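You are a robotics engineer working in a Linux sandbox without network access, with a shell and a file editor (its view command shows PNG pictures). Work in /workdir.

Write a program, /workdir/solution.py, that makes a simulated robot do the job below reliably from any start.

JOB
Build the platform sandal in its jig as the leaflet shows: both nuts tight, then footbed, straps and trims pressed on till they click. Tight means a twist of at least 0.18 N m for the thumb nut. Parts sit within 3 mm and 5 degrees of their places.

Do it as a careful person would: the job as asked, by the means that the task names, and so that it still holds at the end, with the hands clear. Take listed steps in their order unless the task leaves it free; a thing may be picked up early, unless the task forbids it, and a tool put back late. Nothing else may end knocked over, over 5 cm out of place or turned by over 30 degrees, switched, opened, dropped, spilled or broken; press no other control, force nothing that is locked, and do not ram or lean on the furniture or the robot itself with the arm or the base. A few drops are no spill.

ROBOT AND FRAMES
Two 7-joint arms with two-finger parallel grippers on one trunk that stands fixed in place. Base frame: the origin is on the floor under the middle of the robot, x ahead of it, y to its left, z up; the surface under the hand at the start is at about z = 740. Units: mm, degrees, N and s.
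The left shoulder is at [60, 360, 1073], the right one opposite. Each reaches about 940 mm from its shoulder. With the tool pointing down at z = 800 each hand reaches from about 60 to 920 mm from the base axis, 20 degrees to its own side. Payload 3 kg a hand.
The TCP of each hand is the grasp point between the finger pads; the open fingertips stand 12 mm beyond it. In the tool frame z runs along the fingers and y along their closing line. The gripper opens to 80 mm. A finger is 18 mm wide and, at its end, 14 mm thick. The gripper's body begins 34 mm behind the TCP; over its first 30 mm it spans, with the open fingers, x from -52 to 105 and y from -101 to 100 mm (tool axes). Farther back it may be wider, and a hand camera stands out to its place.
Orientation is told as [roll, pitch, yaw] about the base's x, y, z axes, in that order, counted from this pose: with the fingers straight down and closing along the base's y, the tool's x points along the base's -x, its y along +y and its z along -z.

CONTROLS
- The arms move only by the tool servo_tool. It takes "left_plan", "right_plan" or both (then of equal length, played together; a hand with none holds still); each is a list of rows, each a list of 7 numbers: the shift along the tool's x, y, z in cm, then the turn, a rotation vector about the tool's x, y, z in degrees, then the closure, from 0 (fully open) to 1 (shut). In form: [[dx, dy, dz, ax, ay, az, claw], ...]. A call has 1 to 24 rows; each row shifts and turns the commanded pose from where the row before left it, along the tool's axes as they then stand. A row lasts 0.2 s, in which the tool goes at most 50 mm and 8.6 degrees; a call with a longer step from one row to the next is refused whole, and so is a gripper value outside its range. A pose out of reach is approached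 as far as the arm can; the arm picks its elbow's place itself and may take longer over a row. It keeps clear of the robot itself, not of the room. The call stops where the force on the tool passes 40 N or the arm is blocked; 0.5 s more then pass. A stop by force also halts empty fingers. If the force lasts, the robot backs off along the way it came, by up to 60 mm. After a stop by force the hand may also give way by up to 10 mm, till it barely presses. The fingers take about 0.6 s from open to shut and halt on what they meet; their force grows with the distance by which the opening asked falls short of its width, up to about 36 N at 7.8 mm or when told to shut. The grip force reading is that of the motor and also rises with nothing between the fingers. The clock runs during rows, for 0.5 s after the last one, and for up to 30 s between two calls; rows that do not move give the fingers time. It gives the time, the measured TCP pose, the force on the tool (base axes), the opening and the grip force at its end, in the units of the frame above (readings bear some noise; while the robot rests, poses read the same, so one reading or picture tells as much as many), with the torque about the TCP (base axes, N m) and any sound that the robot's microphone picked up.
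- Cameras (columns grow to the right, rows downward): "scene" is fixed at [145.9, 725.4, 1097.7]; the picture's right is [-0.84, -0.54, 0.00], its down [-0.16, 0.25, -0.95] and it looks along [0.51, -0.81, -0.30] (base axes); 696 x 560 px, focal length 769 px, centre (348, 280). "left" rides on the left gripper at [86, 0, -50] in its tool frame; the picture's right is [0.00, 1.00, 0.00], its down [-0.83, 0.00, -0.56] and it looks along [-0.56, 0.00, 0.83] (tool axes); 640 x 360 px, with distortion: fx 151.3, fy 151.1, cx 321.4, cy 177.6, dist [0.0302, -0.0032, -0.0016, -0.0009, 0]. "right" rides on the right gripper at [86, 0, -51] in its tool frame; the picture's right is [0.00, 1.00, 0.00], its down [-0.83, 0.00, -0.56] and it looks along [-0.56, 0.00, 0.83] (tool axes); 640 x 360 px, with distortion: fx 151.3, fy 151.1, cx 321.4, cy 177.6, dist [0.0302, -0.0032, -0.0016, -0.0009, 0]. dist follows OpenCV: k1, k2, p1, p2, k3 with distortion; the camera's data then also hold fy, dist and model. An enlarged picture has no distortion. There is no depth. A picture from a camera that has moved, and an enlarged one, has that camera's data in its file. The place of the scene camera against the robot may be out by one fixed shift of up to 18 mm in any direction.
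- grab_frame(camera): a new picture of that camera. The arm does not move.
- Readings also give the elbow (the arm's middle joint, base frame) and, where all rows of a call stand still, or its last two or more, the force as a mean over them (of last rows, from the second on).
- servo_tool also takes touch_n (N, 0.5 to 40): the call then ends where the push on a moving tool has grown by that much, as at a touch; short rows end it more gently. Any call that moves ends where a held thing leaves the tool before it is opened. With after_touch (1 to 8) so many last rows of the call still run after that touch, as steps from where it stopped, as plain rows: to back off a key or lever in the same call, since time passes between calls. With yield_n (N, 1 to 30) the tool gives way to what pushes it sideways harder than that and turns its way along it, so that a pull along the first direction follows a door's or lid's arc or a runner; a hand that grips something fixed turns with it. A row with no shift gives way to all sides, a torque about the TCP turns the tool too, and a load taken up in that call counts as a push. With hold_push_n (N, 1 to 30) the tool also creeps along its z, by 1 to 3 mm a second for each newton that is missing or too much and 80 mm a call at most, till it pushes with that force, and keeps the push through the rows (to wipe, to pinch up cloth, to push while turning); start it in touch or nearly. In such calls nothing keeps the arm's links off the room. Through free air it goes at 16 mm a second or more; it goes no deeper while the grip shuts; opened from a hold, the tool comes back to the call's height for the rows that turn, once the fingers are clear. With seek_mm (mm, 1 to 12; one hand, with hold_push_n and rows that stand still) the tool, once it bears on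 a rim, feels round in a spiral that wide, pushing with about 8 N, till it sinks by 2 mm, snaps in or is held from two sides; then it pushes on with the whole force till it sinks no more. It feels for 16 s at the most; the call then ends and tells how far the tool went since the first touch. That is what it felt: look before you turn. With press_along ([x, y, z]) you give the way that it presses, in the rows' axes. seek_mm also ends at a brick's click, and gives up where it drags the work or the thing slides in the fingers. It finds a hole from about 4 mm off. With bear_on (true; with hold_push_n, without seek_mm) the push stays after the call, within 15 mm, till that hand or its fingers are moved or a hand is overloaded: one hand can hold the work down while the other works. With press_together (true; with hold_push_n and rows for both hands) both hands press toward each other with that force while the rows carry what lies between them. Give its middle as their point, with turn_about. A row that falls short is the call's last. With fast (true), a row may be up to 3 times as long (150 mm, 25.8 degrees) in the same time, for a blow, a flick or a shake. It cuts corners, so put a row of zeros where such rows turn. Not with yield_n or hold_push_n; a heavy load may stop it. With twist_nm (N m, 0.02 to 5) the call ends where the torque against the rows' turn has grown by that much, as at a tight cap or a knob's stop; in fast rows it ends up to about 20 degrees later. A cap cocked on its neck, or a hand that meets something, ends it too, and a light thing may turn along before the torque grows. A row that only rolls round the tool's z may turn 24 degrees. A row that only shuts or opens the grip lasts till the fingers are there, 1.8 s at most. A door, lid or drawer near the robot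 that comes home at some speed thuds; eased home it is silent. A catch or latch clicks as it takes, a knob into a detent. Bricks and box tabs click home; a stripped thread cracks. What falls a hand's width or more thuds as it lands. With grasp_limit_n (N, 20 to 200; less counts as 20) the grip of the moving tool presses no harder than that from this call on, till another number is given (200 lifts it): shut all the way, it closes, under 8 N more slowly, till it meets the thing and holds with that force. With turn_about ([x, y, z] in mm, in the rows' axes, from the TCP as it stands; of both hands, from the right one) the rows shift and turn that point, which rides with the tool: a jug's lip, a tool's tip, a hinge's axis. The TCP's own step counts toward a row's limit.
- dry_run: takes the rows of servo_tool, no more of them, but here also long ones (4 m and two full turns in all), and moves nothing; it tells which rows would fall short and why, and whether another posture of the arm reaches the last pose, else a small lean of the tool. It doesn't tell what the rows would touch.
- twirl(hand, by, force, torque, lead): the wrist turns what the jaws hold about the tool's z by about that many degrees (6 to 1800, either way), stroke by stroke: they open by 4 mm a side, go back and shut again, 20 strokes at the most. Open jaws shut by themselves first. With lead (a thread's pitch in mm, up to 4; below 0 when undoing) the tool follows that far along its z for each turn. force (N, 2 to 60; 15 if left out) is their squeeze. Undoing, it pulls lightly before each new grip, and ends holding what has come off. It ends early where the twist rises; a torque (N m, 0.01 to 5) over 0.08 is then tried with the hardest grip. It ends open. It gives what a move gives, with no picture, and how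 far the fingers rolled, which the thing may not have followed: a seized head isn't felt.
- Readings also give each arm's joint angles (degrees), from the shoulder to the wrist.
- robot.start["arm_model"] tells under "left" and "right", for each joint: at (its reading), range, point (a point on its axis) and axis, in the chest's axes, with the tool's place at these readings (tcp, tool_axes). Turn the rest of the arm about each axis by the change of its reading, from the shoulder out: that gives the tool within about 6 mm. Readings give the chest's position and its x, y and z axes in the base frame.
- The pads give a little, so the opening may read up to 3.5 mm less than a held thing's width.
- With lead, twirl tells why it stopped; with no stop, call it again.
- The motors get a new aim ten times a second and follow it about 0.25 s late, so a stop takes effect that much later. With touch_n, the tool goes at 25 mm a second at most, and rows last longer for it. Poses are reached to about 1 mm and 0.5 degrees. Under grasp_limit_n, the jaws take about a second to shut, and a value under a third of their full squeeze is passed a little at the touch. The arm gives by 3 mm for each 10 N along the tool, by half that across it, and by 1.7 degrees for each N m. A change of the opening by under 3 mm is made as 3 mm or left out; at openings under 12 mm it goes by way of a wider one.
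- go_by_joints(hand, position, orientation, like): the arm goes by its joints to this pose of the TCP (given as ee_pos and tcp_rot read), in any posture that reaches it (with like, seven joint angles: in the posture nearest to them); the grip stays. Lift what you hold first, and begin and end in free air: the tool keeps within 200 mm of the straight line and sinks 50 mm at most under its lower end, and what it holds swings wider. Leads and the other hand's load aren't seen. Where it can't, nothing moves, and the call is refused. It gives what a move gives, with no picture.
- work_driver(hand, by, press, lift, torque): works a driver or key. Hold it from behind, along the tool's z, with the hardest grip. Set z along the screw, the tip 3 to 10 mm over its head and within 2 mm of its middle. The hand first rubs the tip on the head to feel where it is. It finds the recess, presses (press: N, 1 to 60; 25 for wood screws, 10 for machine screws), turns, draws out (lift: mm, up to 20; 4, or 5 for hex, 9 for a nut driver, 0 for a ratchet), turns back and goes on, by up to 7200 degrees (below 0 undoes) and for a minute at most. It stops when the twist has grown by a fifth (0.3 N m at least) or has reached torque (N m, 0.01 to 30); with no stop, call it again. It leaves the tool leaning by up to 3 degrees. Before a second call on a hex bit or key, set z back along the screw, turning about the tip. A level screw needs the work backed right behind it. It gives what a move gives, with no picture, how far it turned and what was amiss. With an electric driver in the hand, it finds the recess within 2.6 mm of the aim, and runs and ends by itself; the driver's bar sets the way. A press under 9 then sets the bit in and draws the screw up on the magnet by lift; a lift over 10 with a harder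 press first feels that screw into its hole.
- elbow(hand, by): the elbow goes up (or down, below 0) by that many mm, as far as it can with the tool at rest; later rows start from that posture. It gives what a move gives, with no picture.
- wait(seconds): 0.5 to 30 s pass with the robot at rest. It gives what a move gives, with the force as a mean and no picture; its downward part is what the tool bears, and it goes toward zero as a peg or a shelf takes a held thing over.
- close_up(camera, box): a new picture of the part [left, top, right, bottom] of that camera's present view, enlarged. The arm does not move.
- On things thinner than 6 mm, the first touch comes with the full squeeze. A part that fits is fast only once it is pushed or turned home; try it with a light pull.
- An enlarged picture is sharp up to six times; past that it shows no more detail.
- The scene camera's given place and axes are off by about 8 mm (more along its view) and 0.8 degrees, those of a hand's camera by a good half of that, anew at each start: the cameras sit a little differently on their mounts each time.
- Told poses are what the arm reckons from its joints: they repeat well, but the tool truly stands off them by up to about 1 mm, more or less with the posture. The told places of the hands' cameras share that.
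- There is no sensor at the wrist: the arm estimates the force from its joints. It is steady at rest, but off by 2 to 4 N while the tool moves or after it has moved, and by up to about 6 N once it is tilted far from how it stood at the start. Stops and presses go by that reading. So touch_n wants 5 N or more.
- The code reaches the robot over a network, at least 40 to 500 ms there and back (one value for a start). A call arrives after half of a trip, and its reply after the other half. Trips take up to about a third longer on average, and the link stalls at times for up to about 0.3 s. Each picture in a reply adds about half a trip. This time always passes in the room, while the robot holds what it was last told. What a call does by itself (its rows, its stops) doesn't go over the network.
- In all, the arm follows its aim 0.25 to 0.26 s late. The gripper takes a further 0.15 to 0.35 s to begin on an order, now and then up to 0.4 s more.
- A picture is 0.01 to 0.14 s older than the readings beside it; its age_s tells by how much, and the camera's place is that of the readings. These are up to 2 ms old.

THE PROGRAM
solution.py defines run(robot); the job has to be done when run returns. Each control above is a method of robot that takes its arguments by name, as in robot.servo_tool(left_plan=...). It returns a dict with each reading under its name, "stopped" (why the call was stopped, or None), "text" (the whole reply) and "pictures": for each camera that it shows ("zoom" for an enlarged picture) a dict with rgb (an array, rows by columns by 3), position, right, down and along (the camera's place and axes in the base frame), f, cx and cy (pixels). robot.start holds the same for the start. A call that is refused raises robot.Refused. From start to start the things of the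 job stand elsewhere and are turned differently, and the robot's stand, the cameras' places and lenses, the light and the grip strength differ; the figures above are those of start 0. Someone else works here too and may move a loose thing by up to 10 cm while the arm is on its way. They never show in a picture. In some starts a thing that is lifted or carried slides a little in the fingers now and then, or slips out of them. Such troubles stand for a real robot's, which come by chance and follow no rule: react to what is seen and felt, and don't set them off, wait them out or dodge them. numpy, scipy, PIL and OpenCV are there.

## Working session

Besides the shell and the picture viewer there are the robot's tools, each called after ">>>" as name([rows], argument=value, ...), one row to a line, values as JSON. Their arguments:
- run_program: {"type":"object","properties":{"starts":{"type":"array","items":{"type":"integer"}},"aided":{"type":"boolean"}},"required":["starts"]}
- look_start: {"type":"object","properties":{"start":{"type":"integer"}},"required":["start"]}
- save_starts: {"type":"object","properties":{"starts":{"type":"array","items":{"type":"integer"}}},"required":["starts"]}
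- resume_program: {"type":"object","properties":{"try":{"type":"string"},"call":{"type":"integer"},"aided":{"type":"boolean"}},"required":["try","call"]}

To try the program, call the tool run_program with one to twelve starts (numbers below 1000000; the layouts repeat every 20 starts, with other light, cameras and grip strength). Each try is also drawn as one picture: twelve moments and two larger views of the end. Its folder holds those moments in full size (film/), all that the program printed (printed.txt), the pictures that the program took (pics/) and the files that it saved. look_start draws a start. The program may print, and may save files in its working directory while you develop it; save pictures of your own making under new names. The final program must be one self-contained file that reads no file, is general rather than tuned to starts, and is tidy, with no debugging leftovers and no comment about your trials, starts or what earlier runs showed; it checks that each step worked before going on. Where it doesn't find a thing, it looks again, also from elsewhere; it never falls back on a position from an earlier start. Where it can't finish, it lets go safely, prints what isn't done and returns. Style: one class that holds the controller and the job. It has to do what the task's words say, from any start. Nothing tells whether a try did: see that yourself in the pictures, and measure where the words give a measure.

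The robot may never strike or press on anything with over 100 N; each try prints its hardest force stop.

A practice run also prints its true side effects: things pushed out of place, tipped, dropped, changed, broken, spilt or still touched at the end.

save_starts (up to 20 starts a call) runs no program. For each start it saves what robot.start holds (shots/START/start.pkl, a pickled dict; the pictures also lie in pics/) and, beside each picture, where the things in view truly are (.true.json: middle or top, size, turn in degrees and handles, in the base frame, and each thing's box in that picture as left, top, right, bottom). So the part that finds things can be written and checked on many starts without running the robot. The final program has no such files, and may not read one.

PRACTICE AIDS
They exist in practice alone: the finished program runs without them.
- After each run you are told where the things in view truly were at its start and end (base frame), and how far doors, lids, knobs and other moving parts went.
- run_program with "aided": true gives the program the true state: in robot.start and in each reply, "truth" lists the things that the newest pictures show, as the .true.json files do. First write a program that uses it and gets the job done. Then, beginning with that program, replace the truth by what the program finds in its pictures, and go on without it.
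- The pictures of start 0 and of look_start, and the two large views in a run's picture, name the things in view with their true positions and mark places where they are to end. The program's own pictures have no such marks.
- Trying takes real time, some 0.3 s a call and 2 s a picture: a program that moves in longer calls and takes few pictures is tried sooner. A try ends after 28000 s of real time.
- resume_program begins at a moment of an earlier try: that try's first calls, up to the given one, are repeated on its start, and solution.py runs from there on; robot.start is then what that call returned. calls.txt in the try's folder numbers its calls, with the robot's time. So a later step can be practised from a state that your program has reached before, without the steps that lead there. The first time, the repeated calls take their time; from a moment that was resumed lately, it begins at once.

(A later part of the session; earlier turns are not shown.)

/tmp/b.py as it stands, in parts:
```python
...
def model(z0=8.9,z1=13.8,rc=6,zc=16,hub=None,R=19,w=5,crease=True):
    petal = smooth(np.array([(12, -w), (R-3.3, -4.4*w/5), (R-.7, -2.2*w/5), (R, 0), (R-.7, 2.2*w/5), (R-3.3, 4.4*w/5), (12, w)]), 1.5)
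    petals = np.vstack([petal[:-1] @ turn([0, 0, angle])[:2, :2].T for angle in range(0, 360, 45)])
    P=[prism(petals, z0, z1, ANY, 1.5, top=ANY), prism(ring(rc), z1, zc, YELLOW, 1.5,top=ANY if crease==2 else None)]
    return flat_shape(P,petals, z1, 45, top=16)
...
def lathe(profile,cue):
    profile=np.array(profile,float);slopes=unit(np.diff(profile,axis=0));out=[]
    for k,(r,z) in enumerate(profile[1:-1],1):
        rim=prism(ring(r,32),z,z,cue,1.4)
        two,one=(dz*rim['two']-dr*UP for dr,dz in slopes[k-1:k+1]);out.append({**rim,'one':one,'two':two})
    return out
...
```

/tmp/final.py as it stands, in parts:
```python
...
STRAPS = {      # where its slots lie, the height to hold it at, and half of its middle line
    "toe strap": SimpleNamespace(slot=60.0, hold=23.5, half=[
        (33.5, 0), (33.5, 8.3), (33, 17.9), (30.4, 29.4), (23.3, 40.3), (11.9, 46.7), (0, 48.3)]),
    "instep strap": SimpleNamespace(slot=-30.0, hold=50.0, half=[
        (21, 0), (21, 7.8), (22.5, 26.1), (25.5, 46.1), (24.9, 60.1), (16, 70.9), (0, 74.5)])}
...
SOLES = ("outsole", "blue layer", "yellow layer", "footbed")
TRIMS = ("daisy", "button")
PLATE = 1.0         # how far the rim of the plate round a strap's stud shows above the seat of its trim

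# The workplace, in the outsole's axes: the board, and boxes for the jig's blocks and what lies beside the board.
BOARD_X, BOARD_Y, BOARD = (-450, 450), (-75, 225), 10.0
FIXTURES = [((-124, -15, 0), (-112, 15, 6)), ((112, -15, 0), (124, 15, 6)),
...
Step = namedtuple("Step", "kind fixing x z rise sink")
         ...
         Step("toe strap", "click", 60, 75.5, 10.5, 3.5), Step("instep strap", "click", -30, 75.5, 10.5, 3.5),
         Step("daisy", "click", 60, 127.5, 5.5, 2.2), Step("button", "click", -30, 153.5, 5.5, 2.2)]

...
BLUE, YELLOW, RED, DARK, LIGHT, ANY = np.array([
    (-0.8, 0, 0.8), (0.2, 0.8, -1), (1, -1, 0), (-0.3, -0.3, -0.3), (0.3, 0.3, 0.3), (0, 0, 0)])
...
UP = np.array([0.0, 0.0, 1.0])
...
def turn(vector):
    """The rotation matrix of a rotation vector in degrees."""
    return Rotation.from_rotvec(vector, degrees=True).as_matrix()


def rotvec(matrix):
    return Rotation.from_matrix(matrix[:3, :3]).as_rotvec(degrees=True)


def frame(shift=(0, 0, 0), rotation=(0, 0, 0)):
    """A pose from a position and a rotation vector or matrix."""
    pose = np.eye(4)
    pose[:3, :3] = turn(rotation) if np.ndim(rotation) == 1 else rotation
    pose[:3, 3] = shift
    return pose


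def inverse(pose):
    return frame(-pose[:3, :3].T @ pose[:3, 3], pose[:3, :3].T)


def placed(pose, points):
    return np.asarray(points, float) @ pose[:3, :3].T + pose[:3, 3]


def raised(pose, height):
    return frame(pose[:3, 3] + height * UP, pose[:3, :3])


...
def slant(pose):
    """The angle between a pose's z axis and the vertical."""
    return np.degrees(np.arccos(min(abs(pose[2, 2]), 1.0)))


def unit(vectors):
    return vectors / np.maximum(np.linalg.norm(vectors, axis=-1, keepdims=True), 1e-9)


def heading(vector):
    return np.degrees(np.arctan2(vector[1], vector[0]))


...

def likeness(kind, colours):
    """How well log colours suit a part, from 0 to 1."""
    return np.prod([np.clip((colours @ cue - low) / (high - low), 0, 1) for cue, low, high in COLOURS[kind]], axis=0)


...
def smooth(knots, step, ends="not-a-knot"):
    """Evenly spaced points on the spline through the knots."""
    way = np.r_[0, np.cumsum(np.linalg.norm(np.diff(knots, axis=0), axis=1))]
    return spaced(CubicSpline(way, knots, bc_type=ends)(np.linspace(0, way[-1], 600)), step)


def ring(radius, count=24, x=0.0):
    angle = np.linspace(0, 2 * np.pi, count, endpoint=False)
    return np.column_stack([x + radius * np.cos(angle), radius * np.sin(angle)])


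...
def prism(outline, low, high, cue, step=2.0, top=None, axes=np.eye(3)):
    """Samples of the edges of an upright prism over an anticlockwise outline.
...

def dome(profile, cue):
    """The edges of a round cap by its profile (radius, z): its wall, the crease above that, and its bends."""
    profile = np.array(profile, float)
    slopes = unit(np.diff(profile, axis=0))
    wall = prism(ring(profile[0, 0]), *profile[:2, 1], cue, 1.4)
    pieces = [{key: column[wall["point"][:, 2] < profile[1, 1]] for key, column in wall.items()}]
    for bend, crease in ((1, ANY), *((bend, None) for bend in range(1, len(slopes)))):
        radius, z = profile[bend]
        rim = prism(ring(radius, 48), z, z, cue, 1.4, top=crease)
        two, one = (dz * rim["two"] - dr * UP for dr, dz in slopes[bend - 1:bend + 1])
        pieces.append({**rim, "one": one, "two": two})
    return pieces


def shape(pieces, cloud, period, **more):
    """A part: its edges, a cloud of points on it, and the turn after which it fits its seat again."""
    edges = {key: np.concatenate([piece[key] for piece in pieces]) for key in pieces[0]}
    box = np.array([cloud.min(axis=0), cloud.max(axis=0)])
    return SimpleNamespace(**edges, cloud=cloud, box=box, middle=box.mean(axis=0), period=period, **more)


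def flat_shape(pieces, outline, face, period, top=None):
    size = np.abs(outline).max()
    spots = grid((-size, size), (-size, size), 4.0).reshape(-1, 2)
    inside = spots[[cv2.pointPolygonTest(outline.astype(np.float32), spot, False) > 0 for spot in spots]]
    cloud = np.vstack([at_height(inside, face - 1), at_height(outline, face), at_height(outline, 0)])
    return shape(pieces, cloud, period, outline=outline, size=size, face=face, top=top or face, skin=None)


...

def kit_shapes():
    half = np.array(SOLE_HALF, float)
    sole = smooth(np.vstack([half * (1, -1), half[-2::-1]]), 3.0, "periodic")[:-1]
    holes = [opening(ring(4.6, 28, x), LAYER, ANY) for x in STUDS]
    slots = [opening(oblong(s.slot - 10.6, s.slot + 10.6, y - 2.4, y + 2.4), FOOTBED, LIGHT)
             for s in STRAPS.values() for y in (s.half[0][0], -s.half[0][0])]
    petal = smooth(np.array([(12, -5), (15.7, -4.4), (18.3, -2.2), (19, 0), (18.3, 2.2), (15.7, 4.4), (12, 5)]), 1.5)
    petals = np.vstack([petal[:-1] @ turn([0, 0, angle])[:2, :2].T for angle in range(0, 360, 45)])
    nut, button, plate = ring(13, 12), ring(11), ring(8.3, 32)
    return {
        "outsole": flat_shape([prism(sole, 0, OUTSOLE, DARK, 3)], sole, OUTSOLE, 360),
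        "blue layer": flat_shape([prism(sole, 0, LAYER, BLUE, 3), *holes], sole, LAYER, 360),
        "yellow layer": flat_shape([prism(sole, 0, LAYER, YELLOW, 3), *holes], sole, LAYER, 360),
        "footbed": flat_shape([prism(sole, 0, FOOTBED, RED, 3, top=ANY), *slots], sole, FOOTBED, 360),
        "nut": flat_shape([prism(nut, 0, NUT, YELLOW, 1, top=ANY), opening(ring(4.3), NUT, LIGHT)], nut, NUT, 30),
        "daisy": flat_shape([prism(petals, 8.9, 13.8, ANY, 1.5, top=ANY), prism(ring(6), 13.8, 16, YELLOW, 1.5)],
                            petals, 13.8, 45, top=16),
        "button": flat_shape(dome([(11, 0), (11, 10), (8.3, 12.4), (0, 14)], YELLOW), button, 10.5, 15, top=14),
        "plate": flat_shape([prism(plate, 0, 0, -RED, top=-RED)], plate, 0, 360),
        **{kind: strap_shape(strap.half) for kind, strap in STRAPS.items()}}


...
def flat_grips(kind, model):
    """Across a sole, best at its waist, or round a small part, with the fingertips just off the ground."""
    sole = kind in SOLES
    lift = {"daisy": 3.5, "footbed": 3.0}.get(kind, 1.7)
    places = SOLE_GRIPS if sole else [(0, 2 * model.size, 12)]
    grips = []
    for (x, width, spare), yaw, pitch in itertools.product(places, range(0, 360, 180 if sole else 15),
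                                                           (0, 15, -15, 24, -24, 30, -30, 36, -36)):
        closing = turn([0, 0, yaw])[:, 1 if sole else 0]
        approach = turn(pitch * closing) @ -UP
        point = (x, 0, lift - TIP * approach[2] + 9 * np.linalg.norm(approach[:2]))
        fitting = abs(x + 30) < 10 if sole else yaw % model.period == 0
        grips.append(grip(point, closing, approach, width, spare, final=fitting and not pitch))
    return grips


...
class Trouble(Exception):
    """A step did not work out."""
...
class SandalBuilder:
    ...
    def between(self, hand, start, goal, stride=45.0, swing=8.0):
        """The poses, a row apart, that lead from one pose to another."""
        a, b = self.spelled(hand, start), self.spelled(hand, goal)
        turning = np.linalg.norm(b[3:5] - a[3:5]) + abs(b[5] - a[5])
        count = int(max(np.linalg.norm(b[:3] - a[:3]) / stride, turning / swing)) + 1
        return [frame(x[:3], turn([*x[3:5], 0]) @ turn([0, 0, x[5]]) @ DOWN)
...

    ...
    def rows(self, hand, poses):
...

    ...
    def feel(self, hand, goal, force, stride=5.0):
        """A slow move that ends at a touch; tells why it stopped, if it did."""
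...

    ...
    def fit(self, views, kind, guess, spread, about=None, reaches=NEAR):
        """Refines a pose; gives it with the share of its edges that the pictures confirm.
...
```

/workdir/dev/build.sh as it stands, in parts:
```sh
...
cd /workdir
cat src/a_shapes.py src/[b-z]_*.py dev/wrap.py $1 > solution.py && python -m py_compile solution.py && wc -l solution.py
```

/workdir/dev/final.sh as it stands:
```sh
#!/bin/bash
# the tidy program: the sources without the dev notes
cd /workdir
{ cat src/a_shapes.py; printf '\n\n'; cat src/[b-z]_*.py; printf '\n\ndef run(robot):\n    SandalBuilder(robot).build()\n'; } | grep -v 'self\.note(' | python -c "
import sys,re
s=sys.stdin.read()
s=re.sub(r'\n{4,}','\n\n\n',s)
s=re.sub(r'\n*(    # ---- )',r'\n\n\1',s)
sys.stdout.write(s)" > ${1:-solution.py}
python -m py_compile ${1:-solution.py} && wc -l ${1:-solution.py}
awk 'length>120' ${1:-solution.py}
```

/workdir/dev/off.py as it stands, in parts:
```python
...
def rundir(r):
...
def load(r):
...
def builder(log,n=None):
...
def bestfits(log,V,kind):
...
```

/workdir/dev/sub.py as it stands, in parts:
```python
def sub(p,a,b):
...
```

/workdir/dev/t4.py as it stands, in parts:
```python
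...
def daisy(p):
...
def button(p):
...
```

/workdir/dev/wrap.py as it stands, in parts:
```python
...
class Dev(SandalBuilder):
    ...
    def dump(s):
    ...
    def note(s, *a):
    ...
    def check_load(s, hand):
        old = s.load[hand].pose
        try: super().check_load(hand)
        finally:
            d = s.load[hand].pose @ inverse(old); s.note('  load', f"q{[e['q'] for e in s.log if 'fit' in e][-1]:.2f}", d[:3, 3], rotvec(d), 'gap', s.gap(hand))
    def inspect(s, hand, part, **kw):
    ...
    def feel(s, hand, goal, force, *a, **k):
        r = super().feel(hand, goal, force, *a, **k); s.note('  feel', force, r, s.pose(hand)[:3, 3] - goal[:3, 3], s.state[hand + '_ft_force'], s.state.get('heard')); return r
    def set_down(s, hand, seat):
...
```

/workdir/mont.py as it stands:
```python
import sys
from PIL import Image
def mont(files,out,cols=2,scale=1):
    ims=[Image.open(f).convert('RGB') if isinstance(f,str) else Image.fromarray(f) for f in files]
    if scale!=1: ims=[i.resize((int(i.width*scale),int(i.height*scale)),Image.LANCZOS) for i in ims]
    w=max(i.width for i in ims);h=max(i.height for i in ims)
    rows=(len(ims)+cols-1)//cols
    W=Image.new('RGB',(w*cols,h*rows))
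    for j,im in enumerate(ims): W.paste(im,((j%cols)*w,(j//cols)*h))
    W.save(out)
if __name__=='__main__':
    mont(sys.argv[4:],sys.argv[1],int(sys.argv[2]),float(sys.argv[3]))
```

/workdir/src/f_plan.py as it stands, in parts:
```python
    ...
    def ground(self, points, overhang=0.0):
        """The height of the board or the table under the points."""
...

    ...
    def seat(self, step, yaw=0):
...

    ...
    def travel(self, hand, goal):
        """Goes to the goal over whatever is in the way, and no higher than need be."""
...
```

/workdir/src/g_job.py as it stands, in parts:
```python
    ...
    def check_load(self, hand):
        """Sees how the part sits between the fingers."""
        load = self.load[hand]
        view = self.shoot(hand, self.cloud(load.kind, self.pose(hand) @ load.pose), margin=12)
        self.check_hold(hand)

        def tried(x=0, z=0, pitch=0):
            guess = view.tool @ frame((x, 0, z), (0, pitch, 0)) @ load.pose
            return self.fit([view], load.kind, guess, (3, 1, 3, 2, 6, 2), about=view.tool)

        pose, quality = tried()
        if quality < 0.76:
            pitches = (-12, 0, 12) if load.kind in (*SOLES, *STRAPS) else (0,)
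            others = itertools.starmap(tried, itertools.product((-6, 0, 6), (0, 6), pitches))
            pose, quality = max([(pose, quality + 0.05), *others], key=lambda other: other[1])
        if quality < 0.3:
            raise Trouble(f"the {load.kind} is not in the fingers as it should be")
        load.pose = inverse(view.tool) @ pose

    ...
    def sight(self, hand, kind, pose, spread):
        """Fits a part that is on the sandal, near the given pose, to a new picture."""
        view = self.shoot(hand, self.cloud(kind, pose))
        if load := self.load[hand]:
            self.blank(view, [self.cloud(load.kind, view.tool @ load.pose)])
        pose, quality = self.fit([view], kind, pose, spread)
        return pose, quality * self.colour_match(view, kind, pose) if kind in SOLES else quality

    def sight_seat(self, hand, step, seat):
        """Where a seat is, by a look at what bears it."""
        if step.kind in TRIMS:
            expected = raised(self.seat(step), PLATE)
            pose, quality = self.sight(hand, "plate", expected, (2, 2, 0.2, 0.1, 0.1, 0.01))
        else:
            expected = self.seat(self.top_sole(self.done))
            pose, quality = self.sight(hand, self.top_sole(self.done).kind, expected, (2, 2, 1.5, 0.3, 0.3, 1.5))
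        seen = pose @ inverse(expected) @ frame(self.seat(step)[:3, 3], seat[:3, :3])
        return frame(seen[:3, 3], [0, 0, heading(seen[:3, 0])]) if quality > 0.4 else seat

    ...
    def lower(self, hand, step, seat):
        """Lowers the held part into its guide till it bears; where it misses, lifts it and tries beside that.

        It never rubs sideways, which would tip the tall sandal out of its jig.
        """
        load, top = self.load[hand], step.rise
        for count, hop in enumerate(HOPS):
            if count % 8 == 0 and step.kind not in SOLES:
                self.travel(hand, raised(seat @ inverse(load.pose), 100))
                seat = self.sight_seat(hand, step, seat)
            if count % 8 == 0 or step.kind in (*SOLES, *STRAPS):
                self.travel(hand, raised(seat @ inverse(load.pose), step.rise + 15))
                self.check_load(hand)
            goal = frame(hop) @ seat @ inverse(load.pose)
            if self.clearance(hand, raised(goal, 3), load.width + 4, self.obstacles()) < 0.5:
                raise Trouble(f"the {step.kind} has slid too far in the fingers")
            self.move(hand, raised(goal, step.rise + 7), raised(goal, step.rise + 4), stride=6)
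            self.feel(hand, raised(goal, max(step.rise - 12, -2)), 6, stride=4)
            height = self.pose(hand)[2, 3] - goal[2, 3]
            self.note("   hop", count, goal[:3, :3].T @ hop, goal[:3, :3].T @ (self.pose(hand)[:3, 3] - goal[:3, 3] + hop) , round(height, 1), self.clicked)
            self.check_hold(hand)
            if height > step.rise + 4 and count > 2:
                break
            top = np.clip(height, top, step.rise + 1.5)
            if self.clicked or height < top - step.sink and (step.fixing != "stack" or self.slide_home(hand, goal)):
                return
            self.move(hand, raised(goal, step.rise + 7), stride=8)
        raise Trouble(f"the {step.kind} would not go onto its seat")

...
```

```bash
cd /workdir; for s in 46 53 62 63 ; do echo == $s; awk '/STEP 9 /{f=1} f' runs/028_start$s/notes.txt | awk '/STEP 10/{exit} {print}' | grep -E 'hop|take|sight|snap' | cut -c1-110; done | awk '/==/{print;n=0;next} {print}' | head -70
```

```text
== 46
428 t976 take instep strap right w 3 [ 792. -188.  774.    0.   -0.   22.] cost 8.8
442 t1000 take instep strap left w 54.90333706689559 [662.  95. 766. -39.  22.  61.] cost 5.5
447 t1009   sight footbed q0.75 [ 1.1  0.6 -0.5] [-0.   0.  -0.3]
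451 t1014    hop 0 [0. 0. 0.] [-7.4 -0.  -8.6] 11.3 False
456 t1018    hop 1 [ 0.3 -0.5 -0.3] [-6.7 -0.9 -9. ] 11.2 False
461 t1023    hop 2 [-0.7  0.1  0.6] [-8.7  0.1 -6.8] 10.8 False
466 t1028    hop 3 [ 0.7  0.7 -0.6] [-7.4 -0.  -8.1] 11.0 False
471 t1032    hop 4 [-0.2 -1.3  0.2] [-7.4 -1.2 -8.1] 11.0 False
476 t1037    hop 5 [-0.6  1.2  0.5] [-8.3  1.2 -9.2] 12.4 False
481 t1042    hop 6 [ 1.2 -0.4 -1. ] [-6.1 -0.2 -9.5] 11.2 False
486 t1047    hop 7 [-1.2 -0.8  1. ] [-4.6 -0.5 -2.2] 4.6 False
498 t1069   sight instep strap q0.70 [ 0.3 -0.9  0.9] [ 0.4  0.2 -0.4]
499 t1069   sight instep strap q0.69 [ 0.2 -0.7 -3.4] [ 0.   0.4 -0.3]
500 t1069   sight instep strap q0.70 [-0.2 -0.5 -7. ] [-0.6  0.6 -1.1]
506 t1086    ! servo_tool snap 
506 t1086    press 20 -1.6000000000000227 [-5.3, -2.2, 19.1] snap
511 t1089   sight footbed q0.60 [ 0.3 -0.2 -1.6] [-0.2  0.1 -0.1]
512 t1089   sight instep strap q0.72 [-0.7  0.6  0.4] [ 0.1  0.6 -0.4]
== 53
372 t930 take instep strap right w 3 [ 762. -141.  774.    0.   -0.   28.] cost 7.6
387 t957 take instep strap left w 54.90333706689559 [ 552. -247.  766.    1.  -45. -178.] cost 5.2
392 t967   sight footbed q0.77 [-0.6  0.2 -0.4] [ 0.  0. -0.]
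396 t972    hop 0 [0. 0. 0.] [-6.8  0.3 -8.5] 10.8 False
401 t977    hop 1 [ 0.3 -0.5 -0.3] [-7.4 -0.5 -7.8] 10.7 False
406 t982    hop 2 [-0.7  0.1  0.6] [-7.5  0.  -7.4] 10.5 False
411 t988    hop 3 [ 0.7  0.7 -0.6] [-6.3  0.4 -8.8] 10.8 False
416 t993    hop 4 [-0.2 -1.3  0.2] [-8.3 -1.9 -8.9] 12.2 False
421 t998    hop 5 [-0.6  1.2  0.5] [-7.9  0.7 -7.5] 10.8 False
426 t1003    hop 6 [ 1.2 -0.4 -1. ] [-6.1 -0.4 -9. ] 10.8 False
431 t1008    hop 7 [-1.2 -0.8  1. ] [-7.3 -0.8 -6.1] 9.4 False
434 t1010   sight footbed q0.75 [-0.9  0.2 -0.4] [-0.  0. -0.]
438 t1015    hop 8 [ 0.5  1.7 -0.4] [-7.2  1.6 -9.6] 11.9 False
443 t1020    hop 9 [ 0.6 -1.8 -0.4] [-7.5 -2.  -9.8] 12.4 False
448 t1026    hop 10 [-1.4  0.9  1.3] [-3.6  0.7 -1.1] 3.3 False
450 t1030    ! servo_tool snap 
450 t1030    press 20 -1.7000000000000455 [-4.3, 3.9, 19.2] snap
458 t1045   sight footbed q0.00 [-0.3  1.  -1.5] [-0.9  0.2  0.4]
459 t1045   sight instep strap q0.63 [-0.4  0.3  0.5] [ 0.5  0.  -0.3]
== 62
404 t929 take instep strap right w 3 [ 873. -228.  773.   -3.  -11.  -17.] cost 13.2
419 t957 take instep strap left w 54.90333706689559 [ 740.   84.  767.    1.  -40. -178.] cost 8.5
424 t965   sight footbed q0.76 [-0.1  0.1 -0.4] [ 0.   0.  -0.7]
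428 t970    hop 0 [0. 0. 0.] [-2.8  0.1 -1.3] 2.9 False
430 t975    ! servo_tool snap 
430 t975    press 20 -1.6000000000000227 [-6.5, 1.4, 19.0] snap
437 t988   sight footbed q0.36 [-0.4 -0.5 -2.1] [-0.6  0.4 -0.6]
438 t988   sight instep strap q0.71 [ 0.3 -0.4  0.1] [ 0.4 -0.  -0.3]
== 63
601 t1540 take instep strap right w 54.90333706689559 [764. -88. 807.   0.   0.  -0.] cost 2.9
606 t1548   sight footbed q0.80 [-0.4 -0.3 -0.3] [ 0.   0.  -0.2]
610 t1555    hop 0 [0. 0. 0.] [-0.5 -0.  -3.3] 3.3 False
612 t1560    ! servo_tool snap 
612 t1560    press 20 -1.2000000000000455 [-3.9, -4.6, 19.0] snap
618 t1568   sight footbed q0.64 [-0.   0.3 -0.5] [-0.1  0.1  0.1]
619 t1568   sight instep strap q0.73 [0.  0.9 0.1] [-0.3  0.   0.1]
```

```bash
cd /workdir/dev; cat > /tmp/a.py <<'EOF'
from off import *
import collections
R=collections.defaultdict(list)
for d in sorted(glob.glob('/workdir/runs/02[568]_start*')):
    try: log,V=load(d)
    except Exception: continue
    for kind in ('toe strap','instep strap'):
        for v,e in bestfits(log,V,kind):
            if 'lower' not in v.tag or 'check_load' not in v.tag: continue
            t=[t for t in v.truth or [] if t['name']==kind]
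            if not t: continue
            t=t[0];m=kit_shapes()[kind].middle if (kind,'m') not in R else R[kind,'m'];R[kind,'m']=m
            x=v.tool[:3,0]*(1,1,0);x/=np.linalg.norm(x);y=np.cross(UP,x)
            err=placed(e['pose'],m)-t['centre']
            lean=np.degrees(np.arcsin(v.tool[:3,2]@x))
            R[kind,int(np.sign(round(lean/40))),'e'].append([err@x,err@y,err[2],np.degrees(e['pose'][:3,2]@x),t['tilt'],e['q']])
for k in R:
    if k[-1]=='e': E=np.array(R[k]);print(k,len(E),'mean',E.mean(0).round(2).tolist(),'sd',E.std(0).round(2).tolist())
EOF
python - < /tmp/a.py
```

```text
('toe strap', -1, 'e') 49 mean [1.05, -0.51, 0.93, -0.06, 1.9, 0.78] sd [0.59, 0.48, 0.54, 1.74, 1.46, 0.06]
('instep strap', 0, 'e') 3 mean [-0.0, 0.23, 1.98, 0.77, 0.33, 0.76] sd [0.51, 0.03, 0.47, 0.4, 0.47, 0.03]
('instep strap', -1, 'e') 68 mean [0.11, 0.1, 2.04, -0.4, 2.75, 0.74] sd [0.93, 0.53, 0.64, 2.22, 1.95, 0.03]
('toe strap', 0, 'e') 13 mean [-0.06, 0.22, 2.19, 0.72, 0.46, 0.81] sd [0.54, 0.8, 0.89, 1.41, 0.93, 0.04]
```

```bash
cd /workdir/dev; cat > /tmp/a.py <<'EOF'
from off import *
cases=[]
for d in sorted(glob.glob('/workdir/runs/02[568]_start*')):
    try: log,V=load(d)
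    except Exception: continue
    for kind in ('toe strap','instep strap'):
        seq=[]
        fits={}
        for e in log:
            if e.get('fit')==kind and len(e['views'])==1: fits.setdefault(e['views'][0],[]).append(e)
        for v in V:
            if v.n in fits and 'check_load' in v.tag and v.gap>30 and slant(v.tool)>20:
                t=[t for t in v.truth or [] if t['name']==kind]
                if not t: continue
                es=fits[v.n];e=max(es,key=lambda e:e['q']+(.05 if e is es[0] else 0))
                if 'take' in v.tag: seq=[];p0=inverse(v.tool)@es[0]['guess']
                p=inverse(v.tool)@e['pose']
                tilt=lambda P:np.degrees(np.arccos(P[2,2]))
                seq.append(f"{rotvec(p@inverse(p0))[1]:+.1f}[{tilt(v.tool@p0):.0f}/{tilt(e['pose']):.0f}/{t[0]['tilt']}]")
                cases.append((d[-11:],kind,v,p0,t[0]))
        if seq: print(d[-11:],kind[:3],' '.join(seq[:5]))
pickle.dump(cases,open('/tmp/strap.pkl','wb'))
EOF
python - < /tmp/a.py
```

```text
025_start22 toe -1.4[90/89/90] -0.9[2/1/2]
025_start22 ins +0.1[90/90/90]
025_start25 toe -2.2[90/88/90] -3.2[2/1/2]
025_start25 ins -0.3[90/90/90] -0.5[0/0/0]
025_start28 toe +0.5[0/1/0]
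025_start31 ins -1.9[90/88/90] -3.6[2/2/2] +0.0[3/3/3]
025_start33 toe -2.8[90/87/90] -4.3[3/1/3]
025_start33 ins -0.2[90/90/90] -0.2[0/0/0]
026_start40 toe -2.1[90/88/90] -1.5[2/1/2]
026_start40 ins +0.1[90/90/90] -0.4[0/1/0]
026_start41 toe -1.1[90/89/90] -2.0[1/1/1]
026_start41 ins +0.4[90/90/90] -0.3[1/1/1]
026_start44 ins -1.0[90/89/90] -3.5[1/3/1] +0.4[4/4/4]
026_start46 ins -2.5[90/87/90] -4.2[2/2/2] -0.6[4/4/4]
026_start49 ins -0.4[90/90/90] -0.8[0/1/0] -0.9[1/0/1] -0.8[1/0/1]
026_start50 ins -0.3[90/90/90] +0.1[0/0/0]
026_start52 toe -3.4[90/87/90] -5.6[3/2/3]
026_start52 ins -0.4[90/90/90] -0.6[0/1/0]
026_start53 toe -1.3[90/89/90] -2.4[1/1/2] +0.3[2/3/4] +0.9[1/0/1] +1.4[1/0/1]
026_start53 ins -1.6[90/88/90] -3.5[2/2/1] -4.4[4/1/3] -4.4[5/0/5] -5.0[4/1/4]
026_start54 ins -0.5[90/89/90] -1.8[1/1/1] -3.7[2/2/2] -3.9[4/0/4]
026_start55 toe -2.5[90/87/90] -1.3[2/1/3]
026_start55 ins -1.9[90/88/90] -3.5[2/2/2] +0.5[4/4/4]
026_start57 toe -2.2[90/88/90] -1.6[2/1/2]
026_start57 ins -0.2[90/90/90] -0.4[0/0/0]
026_start59 toe -3.6[90/87/90] -4.8[4/1/4] -5.3[5/0/5] -0.4[5/5/5]
026_start59 ins -1.0[90/89/90] -1.5[1/0/1]
028_start46 ins -0.6[90/89/90] -3.1[1/3/1] -3.8[3/1/3] -4.5[4/1/4] -4.2[4/0/5]
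028_start49 ins -0.4[90/90/90] -0.8[0/1/0]
028_start50 ins -0.2[90/90/90] -0.1[0/0/0]
028_start52 toe -3.0[90/87/90] -6.1[3/3/3] +0.6[6/7/7] -1.7[1/2/1] -4.9[2/3/2]
028_start52 ins -0.5[90/90/90] -0.5[0/0/0]
028_start53 toe -2.1[90/88/90] -3.3[2/1/3] -3.9[3/1/4]
028_start53 ins -1.6[90/88/90] -3.7[2/2/2] -4.2[4/1/4] -4.4[5/0/5] -4.3[4/0/4]
028_start54 ins -0.5[90/90/90] -1.9[1/2/0] -3.7[2/2/2] +0.7[4/4/4] -2.5[1/3/1]
028_start62 toe -1.0[90/89/90] -2.0[1/1/1]
028_start62 ins -0.1[90/90/90] -0.0[0/0/1]
028_start63 toe -1.5[90/88/90] -1.6[2/0/2]
028_start67 ins -0.8[90/89/90] -0.1[1/1/1]
028_start68 toe -0.5[0/1/1]
028_start68 ins -0.3[90/90/90] +0.0[1/0/0]
028_start76 toe -2.4[90/88/90] -1.6[2/1/2]
028_start78 toe -0.6[90/89/90] -0.6[1/0/1] +0.5[1/1/2] +0.2[1/0/0] +0.4[0/0/1]
028_start78 ins -0.5[90/89/90] -3.3[1/3/1] +1.0[3/4/4]
```

```bash
cd /workdir/dev; cat > /tmp/a.py <<'EOF'
from off import *
import collections
cases=pickle.load(open('/tmp/strap.pkl','rb'))
log=pickle.load(open(rundir('028_start67')+'/log.pkl','rb'));b=builder(log)
R=collections.defaultdict(list)
for run,kind,v,p0,t in cases[::2]:
    b.lens[v.hand]=v.lens
    def tried(x=0,z=0,pitch=0,doubt=6): return b.fit([v],kind,v.tool@frame((x,0,z),(0,pitch,0))@p0,(3,1,3,2,doubt,2),about=v.tool)
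    (p1,q1),(p2,q2)=tried(doubt=.3),tried()
    p3,q3=max([tried(x,z,pt) for x,z,pt in ((0,0,-12),(0,0,12),(6,0,0),(-6,0,0),(0,6,0))]+[(p2,q2)],key=lambda o:o[1])
    upright=slant(p1)<20
    x=v.tool[:3,0]*(1,1,0);x/=np.linalg.norm(x)
    foot=lambda p:(p[:3,3]-(v.tool@p0)[:3,3])@x
    R[kind,upright].append([q1,q3-q1,foot(p1),foot(p2),rotvec(inverse(v.tool)@p1@inverse(p0))[1],rotvec(inverse(v.tool)@p2@inverse(p0))[1]])
for k,E in R.items():
    E=np.array(E);print(k,len(E),'q,dq,foot1,foot2,pitch1,pitch2',E.mean(0).round(2).tolist(),E.std(0).round(2).tolist(),'dq max',np.sort(E[:,1])[-4:].round(3).tolist())
EOF
python - < /tmp/a.py
```

```text
('toe strap', np.False_) 8 q,dq,foot1,foot2,pitch1,pitch2 [0.81, 0.02, 0.52, 0.5, -0.04, -2.05] [0.07, 0.04, 0.78, 0.73, 0.02, 0.85] dq max [0.026, 0.029, 0.059, 0.073]
('instep strap', np.False_) 15 q,dq,foot1,foot2,pitch1,pitch2 [0.77, -0.0, -0.17, -0.15, -0.02, -0.61] [0.04, 0.01, 0.56, 0.54, 0.01, 0.67] dq max [0.002, 0.007, 0.009, 0.009]
('toe strap', np.True_) 26 q,dq,foot1,foot2,pitch1,pitch2 [0.77, 0.03, 0.94, 0.97, 0.0, -0.24] [0.05, 0.05, 0.83, 0.95, 0.05, 2.29] dq max [0.073, 0.088, 0.091, 0.119]
('instep strap', np.True_) 34 q,dq,foot1,foot2,pitch1,pitch2 [0.75, 0.01, 1.11, 0.53, -0.02, -0.95] [0.04, 0.03, 0.62, 0.8, 0.02, 0.91] dq max [0.063, 0.071, 0.078, 0.083]
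```

```bash
cd /workdir; for f in runs/028_start*/notes.txt; do awk '/STEP 11 /{f=1} f' $f | grep -E 'hop|press' | awk '/hop/{printf "%s/%s ", $(NF-1), $NF} /press/{printf "p%s:%.1f ", $4,$5}'; echo; done; for f in runs/028_start*/notes.txt; do awk '/STEP 10 /{f=1} /STEP 11/{f=0} f' $f | grep -E 'hop|press' | tail -5 | awk '/hop/{printf "%s/%s ", $(NF-1), $NF} /press/{printf "p%s:%.1f ", $4,$5}'; echo; done
```

```text
1.0/True 
5.5/False 1.5/True 
5.0/False 1.2/True 
2.1/True 
4.4/False 1.2/True 

0.8/True 
1.4/True 
0.8/True 
5.5/False 6.0/False 1.4/True 
5.0/False 5.3/False 1.1/True 
5.1/False 0.9/True 
3.6/False 2.8/False p12:-2.6 p20:-3.3 
4.4/False 4.4/False 0.6/False p12:-0.3 p20:-1.0 
4.3/False 3.1/False p12:-2.7 p20:-3.7 
4.2/False 4.2/False 0.8/False p12:-0.7 p20:-1.6 
2.7/False p12:-2.7 p20:-3.5 
4.6/False 4.9/False 1.2/False p12:-0.4 p20:-1.1 
3.5/False 0.6/False p12:-0.4 p20:-1.6 
4.9/False 4.9/False 1.3/False p12:-0.3 p20:-1.1 
4.2/False 4.9/False 1.4/False p12:-0.3 p20:-1.4 
4.5/False 4.7/False 1.0/False p12:-0.3 p20:-1.2 
3.8/False 2.8/False p12:-2.7 p20:-3.5 
3.9/False 3.9/False 3.2/False p12:-4.1 
```

```bash
cd /workdir/dev; cat > /tmp/a.py <<'EOF'
from sub import *
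A,B,C,D,E,F,G=('src/'+n for n in('a_shapes.py','b_robot.py','c_vision.py','d_find.py','e_scan.py','f_plan.py','g_job.py'))
between(A,'def dome(','def shape(pieces','''def lathe(profile, cue, crease=None):
    """The rings at which the profile (radius, z) of a round part bends."""
    slopes, rings = unit(np.diff(profile, axis=0)), []
    for (radius, z), *sides in zip(profile[1:], slopes, slopes[1:]):
        rim = prism(ring(radius, 48), z, z, cue, 1.4, top=crease)
        two, one = (dz * rim["two"] - dr * UP for dr, dz in sides)
        rings.append({**rim, "one": one, "two": two})
    return rings


''')
sub(A,'def kit_shapes():','''def daisy_shape():
    """Eight petals on a hidden hub, round a yellow cone."""
    half = np.array([(19.1, 0), (18.4, 2.35), (15.8, 4.4), (12, 5)])
    petal = smooth(np.vstack([half[:0:-1] * (1, -1), half]), 1.5)
    petals = np.vstack([petal[:-1] @ turn([0, 0, angle])[:2, :2].T for angle in range(0, 360, 45)])
    heart = lathe([(0, 12.3), (6.4, 12.3), (5.3, 14.8), (0, 14.8)], YELLOW)
    return flat_shape([prism(petals, 6.8, 11.8, ANY, 1.5, top=ANY), *heart], petals, 11.8, 45, top=15)


def button_shape():
    """A round wall that meets a low dome in a crease."""
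    profile = [(11, 0), (11, 10), (8.3, 12.4), (0, 14)]
    wall = prism(ring(11), 0, 10, YELLOW, 1.4)
    wall = {key: column[wall["point"][:, 2] < 10] for key, column in wall.items()}
    return flat_shape([wall, *lathe(profile, YELLOW), *lathe(profile[:3], YELLOW, ANY)], ring(11), 10.5, 15, top=14)


def kit_shapes():''')
between(A,'    petal = smooth(np.array([(12, -5)','    return {\n','    nut, plate = ring(13, 12), ring(8.3, 32)\n')
between(A,'        "daisy": flat_shape(','        "plate"','''        "daisy": daisy_shape(),
        "button": button_shape(),
''')
between(A,'PLATE = 1.0','\n# The workplace','')
sub(A,'Step("daisy", "click", 60, 127.5, 5.5, 2.2), Step("button", "click", -30, 153.5, 5.5, 2.2)','Step("daisy", "click", 60, 128.5, 5.5, 2.2), Step("button", "click", -30, 154.5, 4.5, 2.2)')
sub(G,'expected = raised(self.seat(step), PLATE)','expected = self.seat(step)')
sub(A,'"""Across a sole, best at its waist, or round a small part, with the fingertips just off the ground."""','"""Across a sole, best at its waist, or a small part between its corners; the fingertips just clear the ground."""')
sub(A,'closing = turn([0, 0, yaw])[:, 1 if sole else 0]','closing = turn([0, 0, yaw + model.period / 2])[:, 1 if sole else 0]')
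between(G,'        def tried(x=0','        load.pose = inverse(view.tool)','''        def tried(x=0, z=0, rotation=(0, 0, 0), tipping=6.0):
            guess = view.tool @ frame((x, 0, z), rotation) @ load.pose
            return self.fit([view], load.kind, guess, (3, 1, 3, 2, tipping, 2), about=view.tool)

        pose, quality = tried(tipping=6.0 if load.kind in SOLES else 0.3)      # only a long part shows its tilt well
        if quality < 0.76:
            rotations = [(0, 0, 0), (0, 12, 0), (0, -12, 0)] + [(0, 0, 15), (0, 0, -15)] * (load.kind == "daisy")
            slid = max(itertools.starmap(tried, itertools.product((-6, 0, 6), (0, 6), rotations)), key=lambda fit: fit[1])
            pose, quality = slid if slid[1] > quality + 0.12 else (pose, quality)
        if quality < 0.3:
            raise Trouble(f"the {load.kind} is not in the fingers as it should be")
''')
sub(G,'''            slid = max(itertools.starmap(tried, itertools.product((-6, 0, 6), (0, 6), rotations)), key=lambda fit: fit[1])
''','''            slid = best_fit(itertools.starmap(tried, itertools.product((-6, 0, 6), (0, 6), rotations)))
''')
sub(A,'def likeness(','''def best_fit(fits):
    return max(fits, key=lambda fit: fit[1])


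def likeness(''')
sub(G,'''        pose, quality = self.fit([view], kind, pose, spread)
''','''        spins = (0, 15, -15) if kind == "daisy" else (0,)
        pose, quality = best_fit(self.fit([view], kind, pose @ frame(rotation=(0, 0, spin)), spread) for spin in spins)
''')
sub(G,'''            if count % 8 == 0 or step.kind in (*SOLES, *STRAPS):
                self.travel(hand, raised(seat @ inverse(load.pose), step.rise + 15))
                self.check_load(hand)
''','''            self.travel(hand, raised(seat @ inverse(load.pose), step.rise + 15))
            self.check_load(hand)
''')
sub(G,'''            self.feel(hand, raised(goal, max(step.rise - 12, -2)), 6, stride=4)
            height = self.pose(hand)[2, 3] - goal[2, 3]
''','''            for force in (6, 9):        # a touch far too early may be no more than the arm's own friction
                self.feel(hand, raised(goal, max(step.rise - 12, -2)), force, stride=4)
                height = self.pose(hand)[2, 3] - goal[2, 3]
                if height < step.rise + 2:
                    break
''')
# dev notes
sub('dev/wrap.py',"s.note('  feel', force, r,","s.note('  feel', force, 'LIMIT' if 'limit' in r else bool(r),")
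sub('dev/wrap.py','''        old = s.load[hand].pose
''','''        old = s.load[hand].pose; k = len(s.log)
''')
sub('dev/wrap.py','''f"q{[e['q'] for e in s.log if 'fit' in e][-1]:.2f}"''','''f"q{([e['q'] for e in s.log[k:] if 'fit' in e] or [0])[0]:.2f}/{max([e['q'] for e in s.log[k:] if 'fit' in e] or [0]):.2f}"''')
EOF
python - < /tmp/a.py; bash build.sh dev/full.py; bash final.sh /tmp/final.py
cat > /tmp/a.py <<'EOF'
from off import *
log=pickle.load(open(rundir('028_start67')+'/log.pkl','rb'));b=builder(log)
import types
for kind,f,c in (('daisy','/tmp/daisy.pkl',7.5),('button','/tmp/button.pkl',7)):
    cases=[c_ for c_ in pickle.load(open(f,'rb')) if c_[1]=='held'][::2];rows=[]
    for _,_,v,g,t,*_ in cases:
        b.lens[v.hand]=v.lens
        yaw=heading(v.tool[:3,1]) if kind=='daisy' else 0
        g=frame(np.array(t['centre'])+(0,0,.75-c),[0,0,yaw])
        b.load={v.hand:SimpleNamespace(kind=kind,pose=inverse(v.tool)@g)}
        b.shoot=lambda *a,**k:v;b.check_hold=lambda h:None;b.pose=lambda h:v.tool
        if slant(v.tool)>5: continue
        try:b.check_load(v.hand)
        except Trouble: print('fail');continue
        p=v.tool@b.load[v.hand].pose
        rows.append([*(v.tool[:3,:3].T@(placed(p,(0,0,c))-t['centre'])),slant(p),(heading(p[:3,0])-t['yaw']+22.5)%45-22.5])
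    R=np.array(rows);print(kind,len(R),R.mean(0).round(2).tolist(),R.std(0).round(2).tolist(),np.sort(R[:,3])[-4:],np.sort(abs(R[:,4]))[-4:])
EOF
python - < /tmp/a.py
```

```text
1661 solution.py
1587 /tmp/final.py
daisy 38 [0.27, -0.02, -0.33, 0.36, -0.13] [0.46, 0.65, 0.72, 0.32, 0.49] [0.9 1.  1.2 1.3] [0.9 1.  1.  1.3]
button 29 [0.16, 0.06, -0.53, 0.38, -0.86] [0.64, 0.38, 0.69, 0.82, 11.37] [0.3 2.1 2.7 3.4] [17.  17.  18.9 22. ]
```

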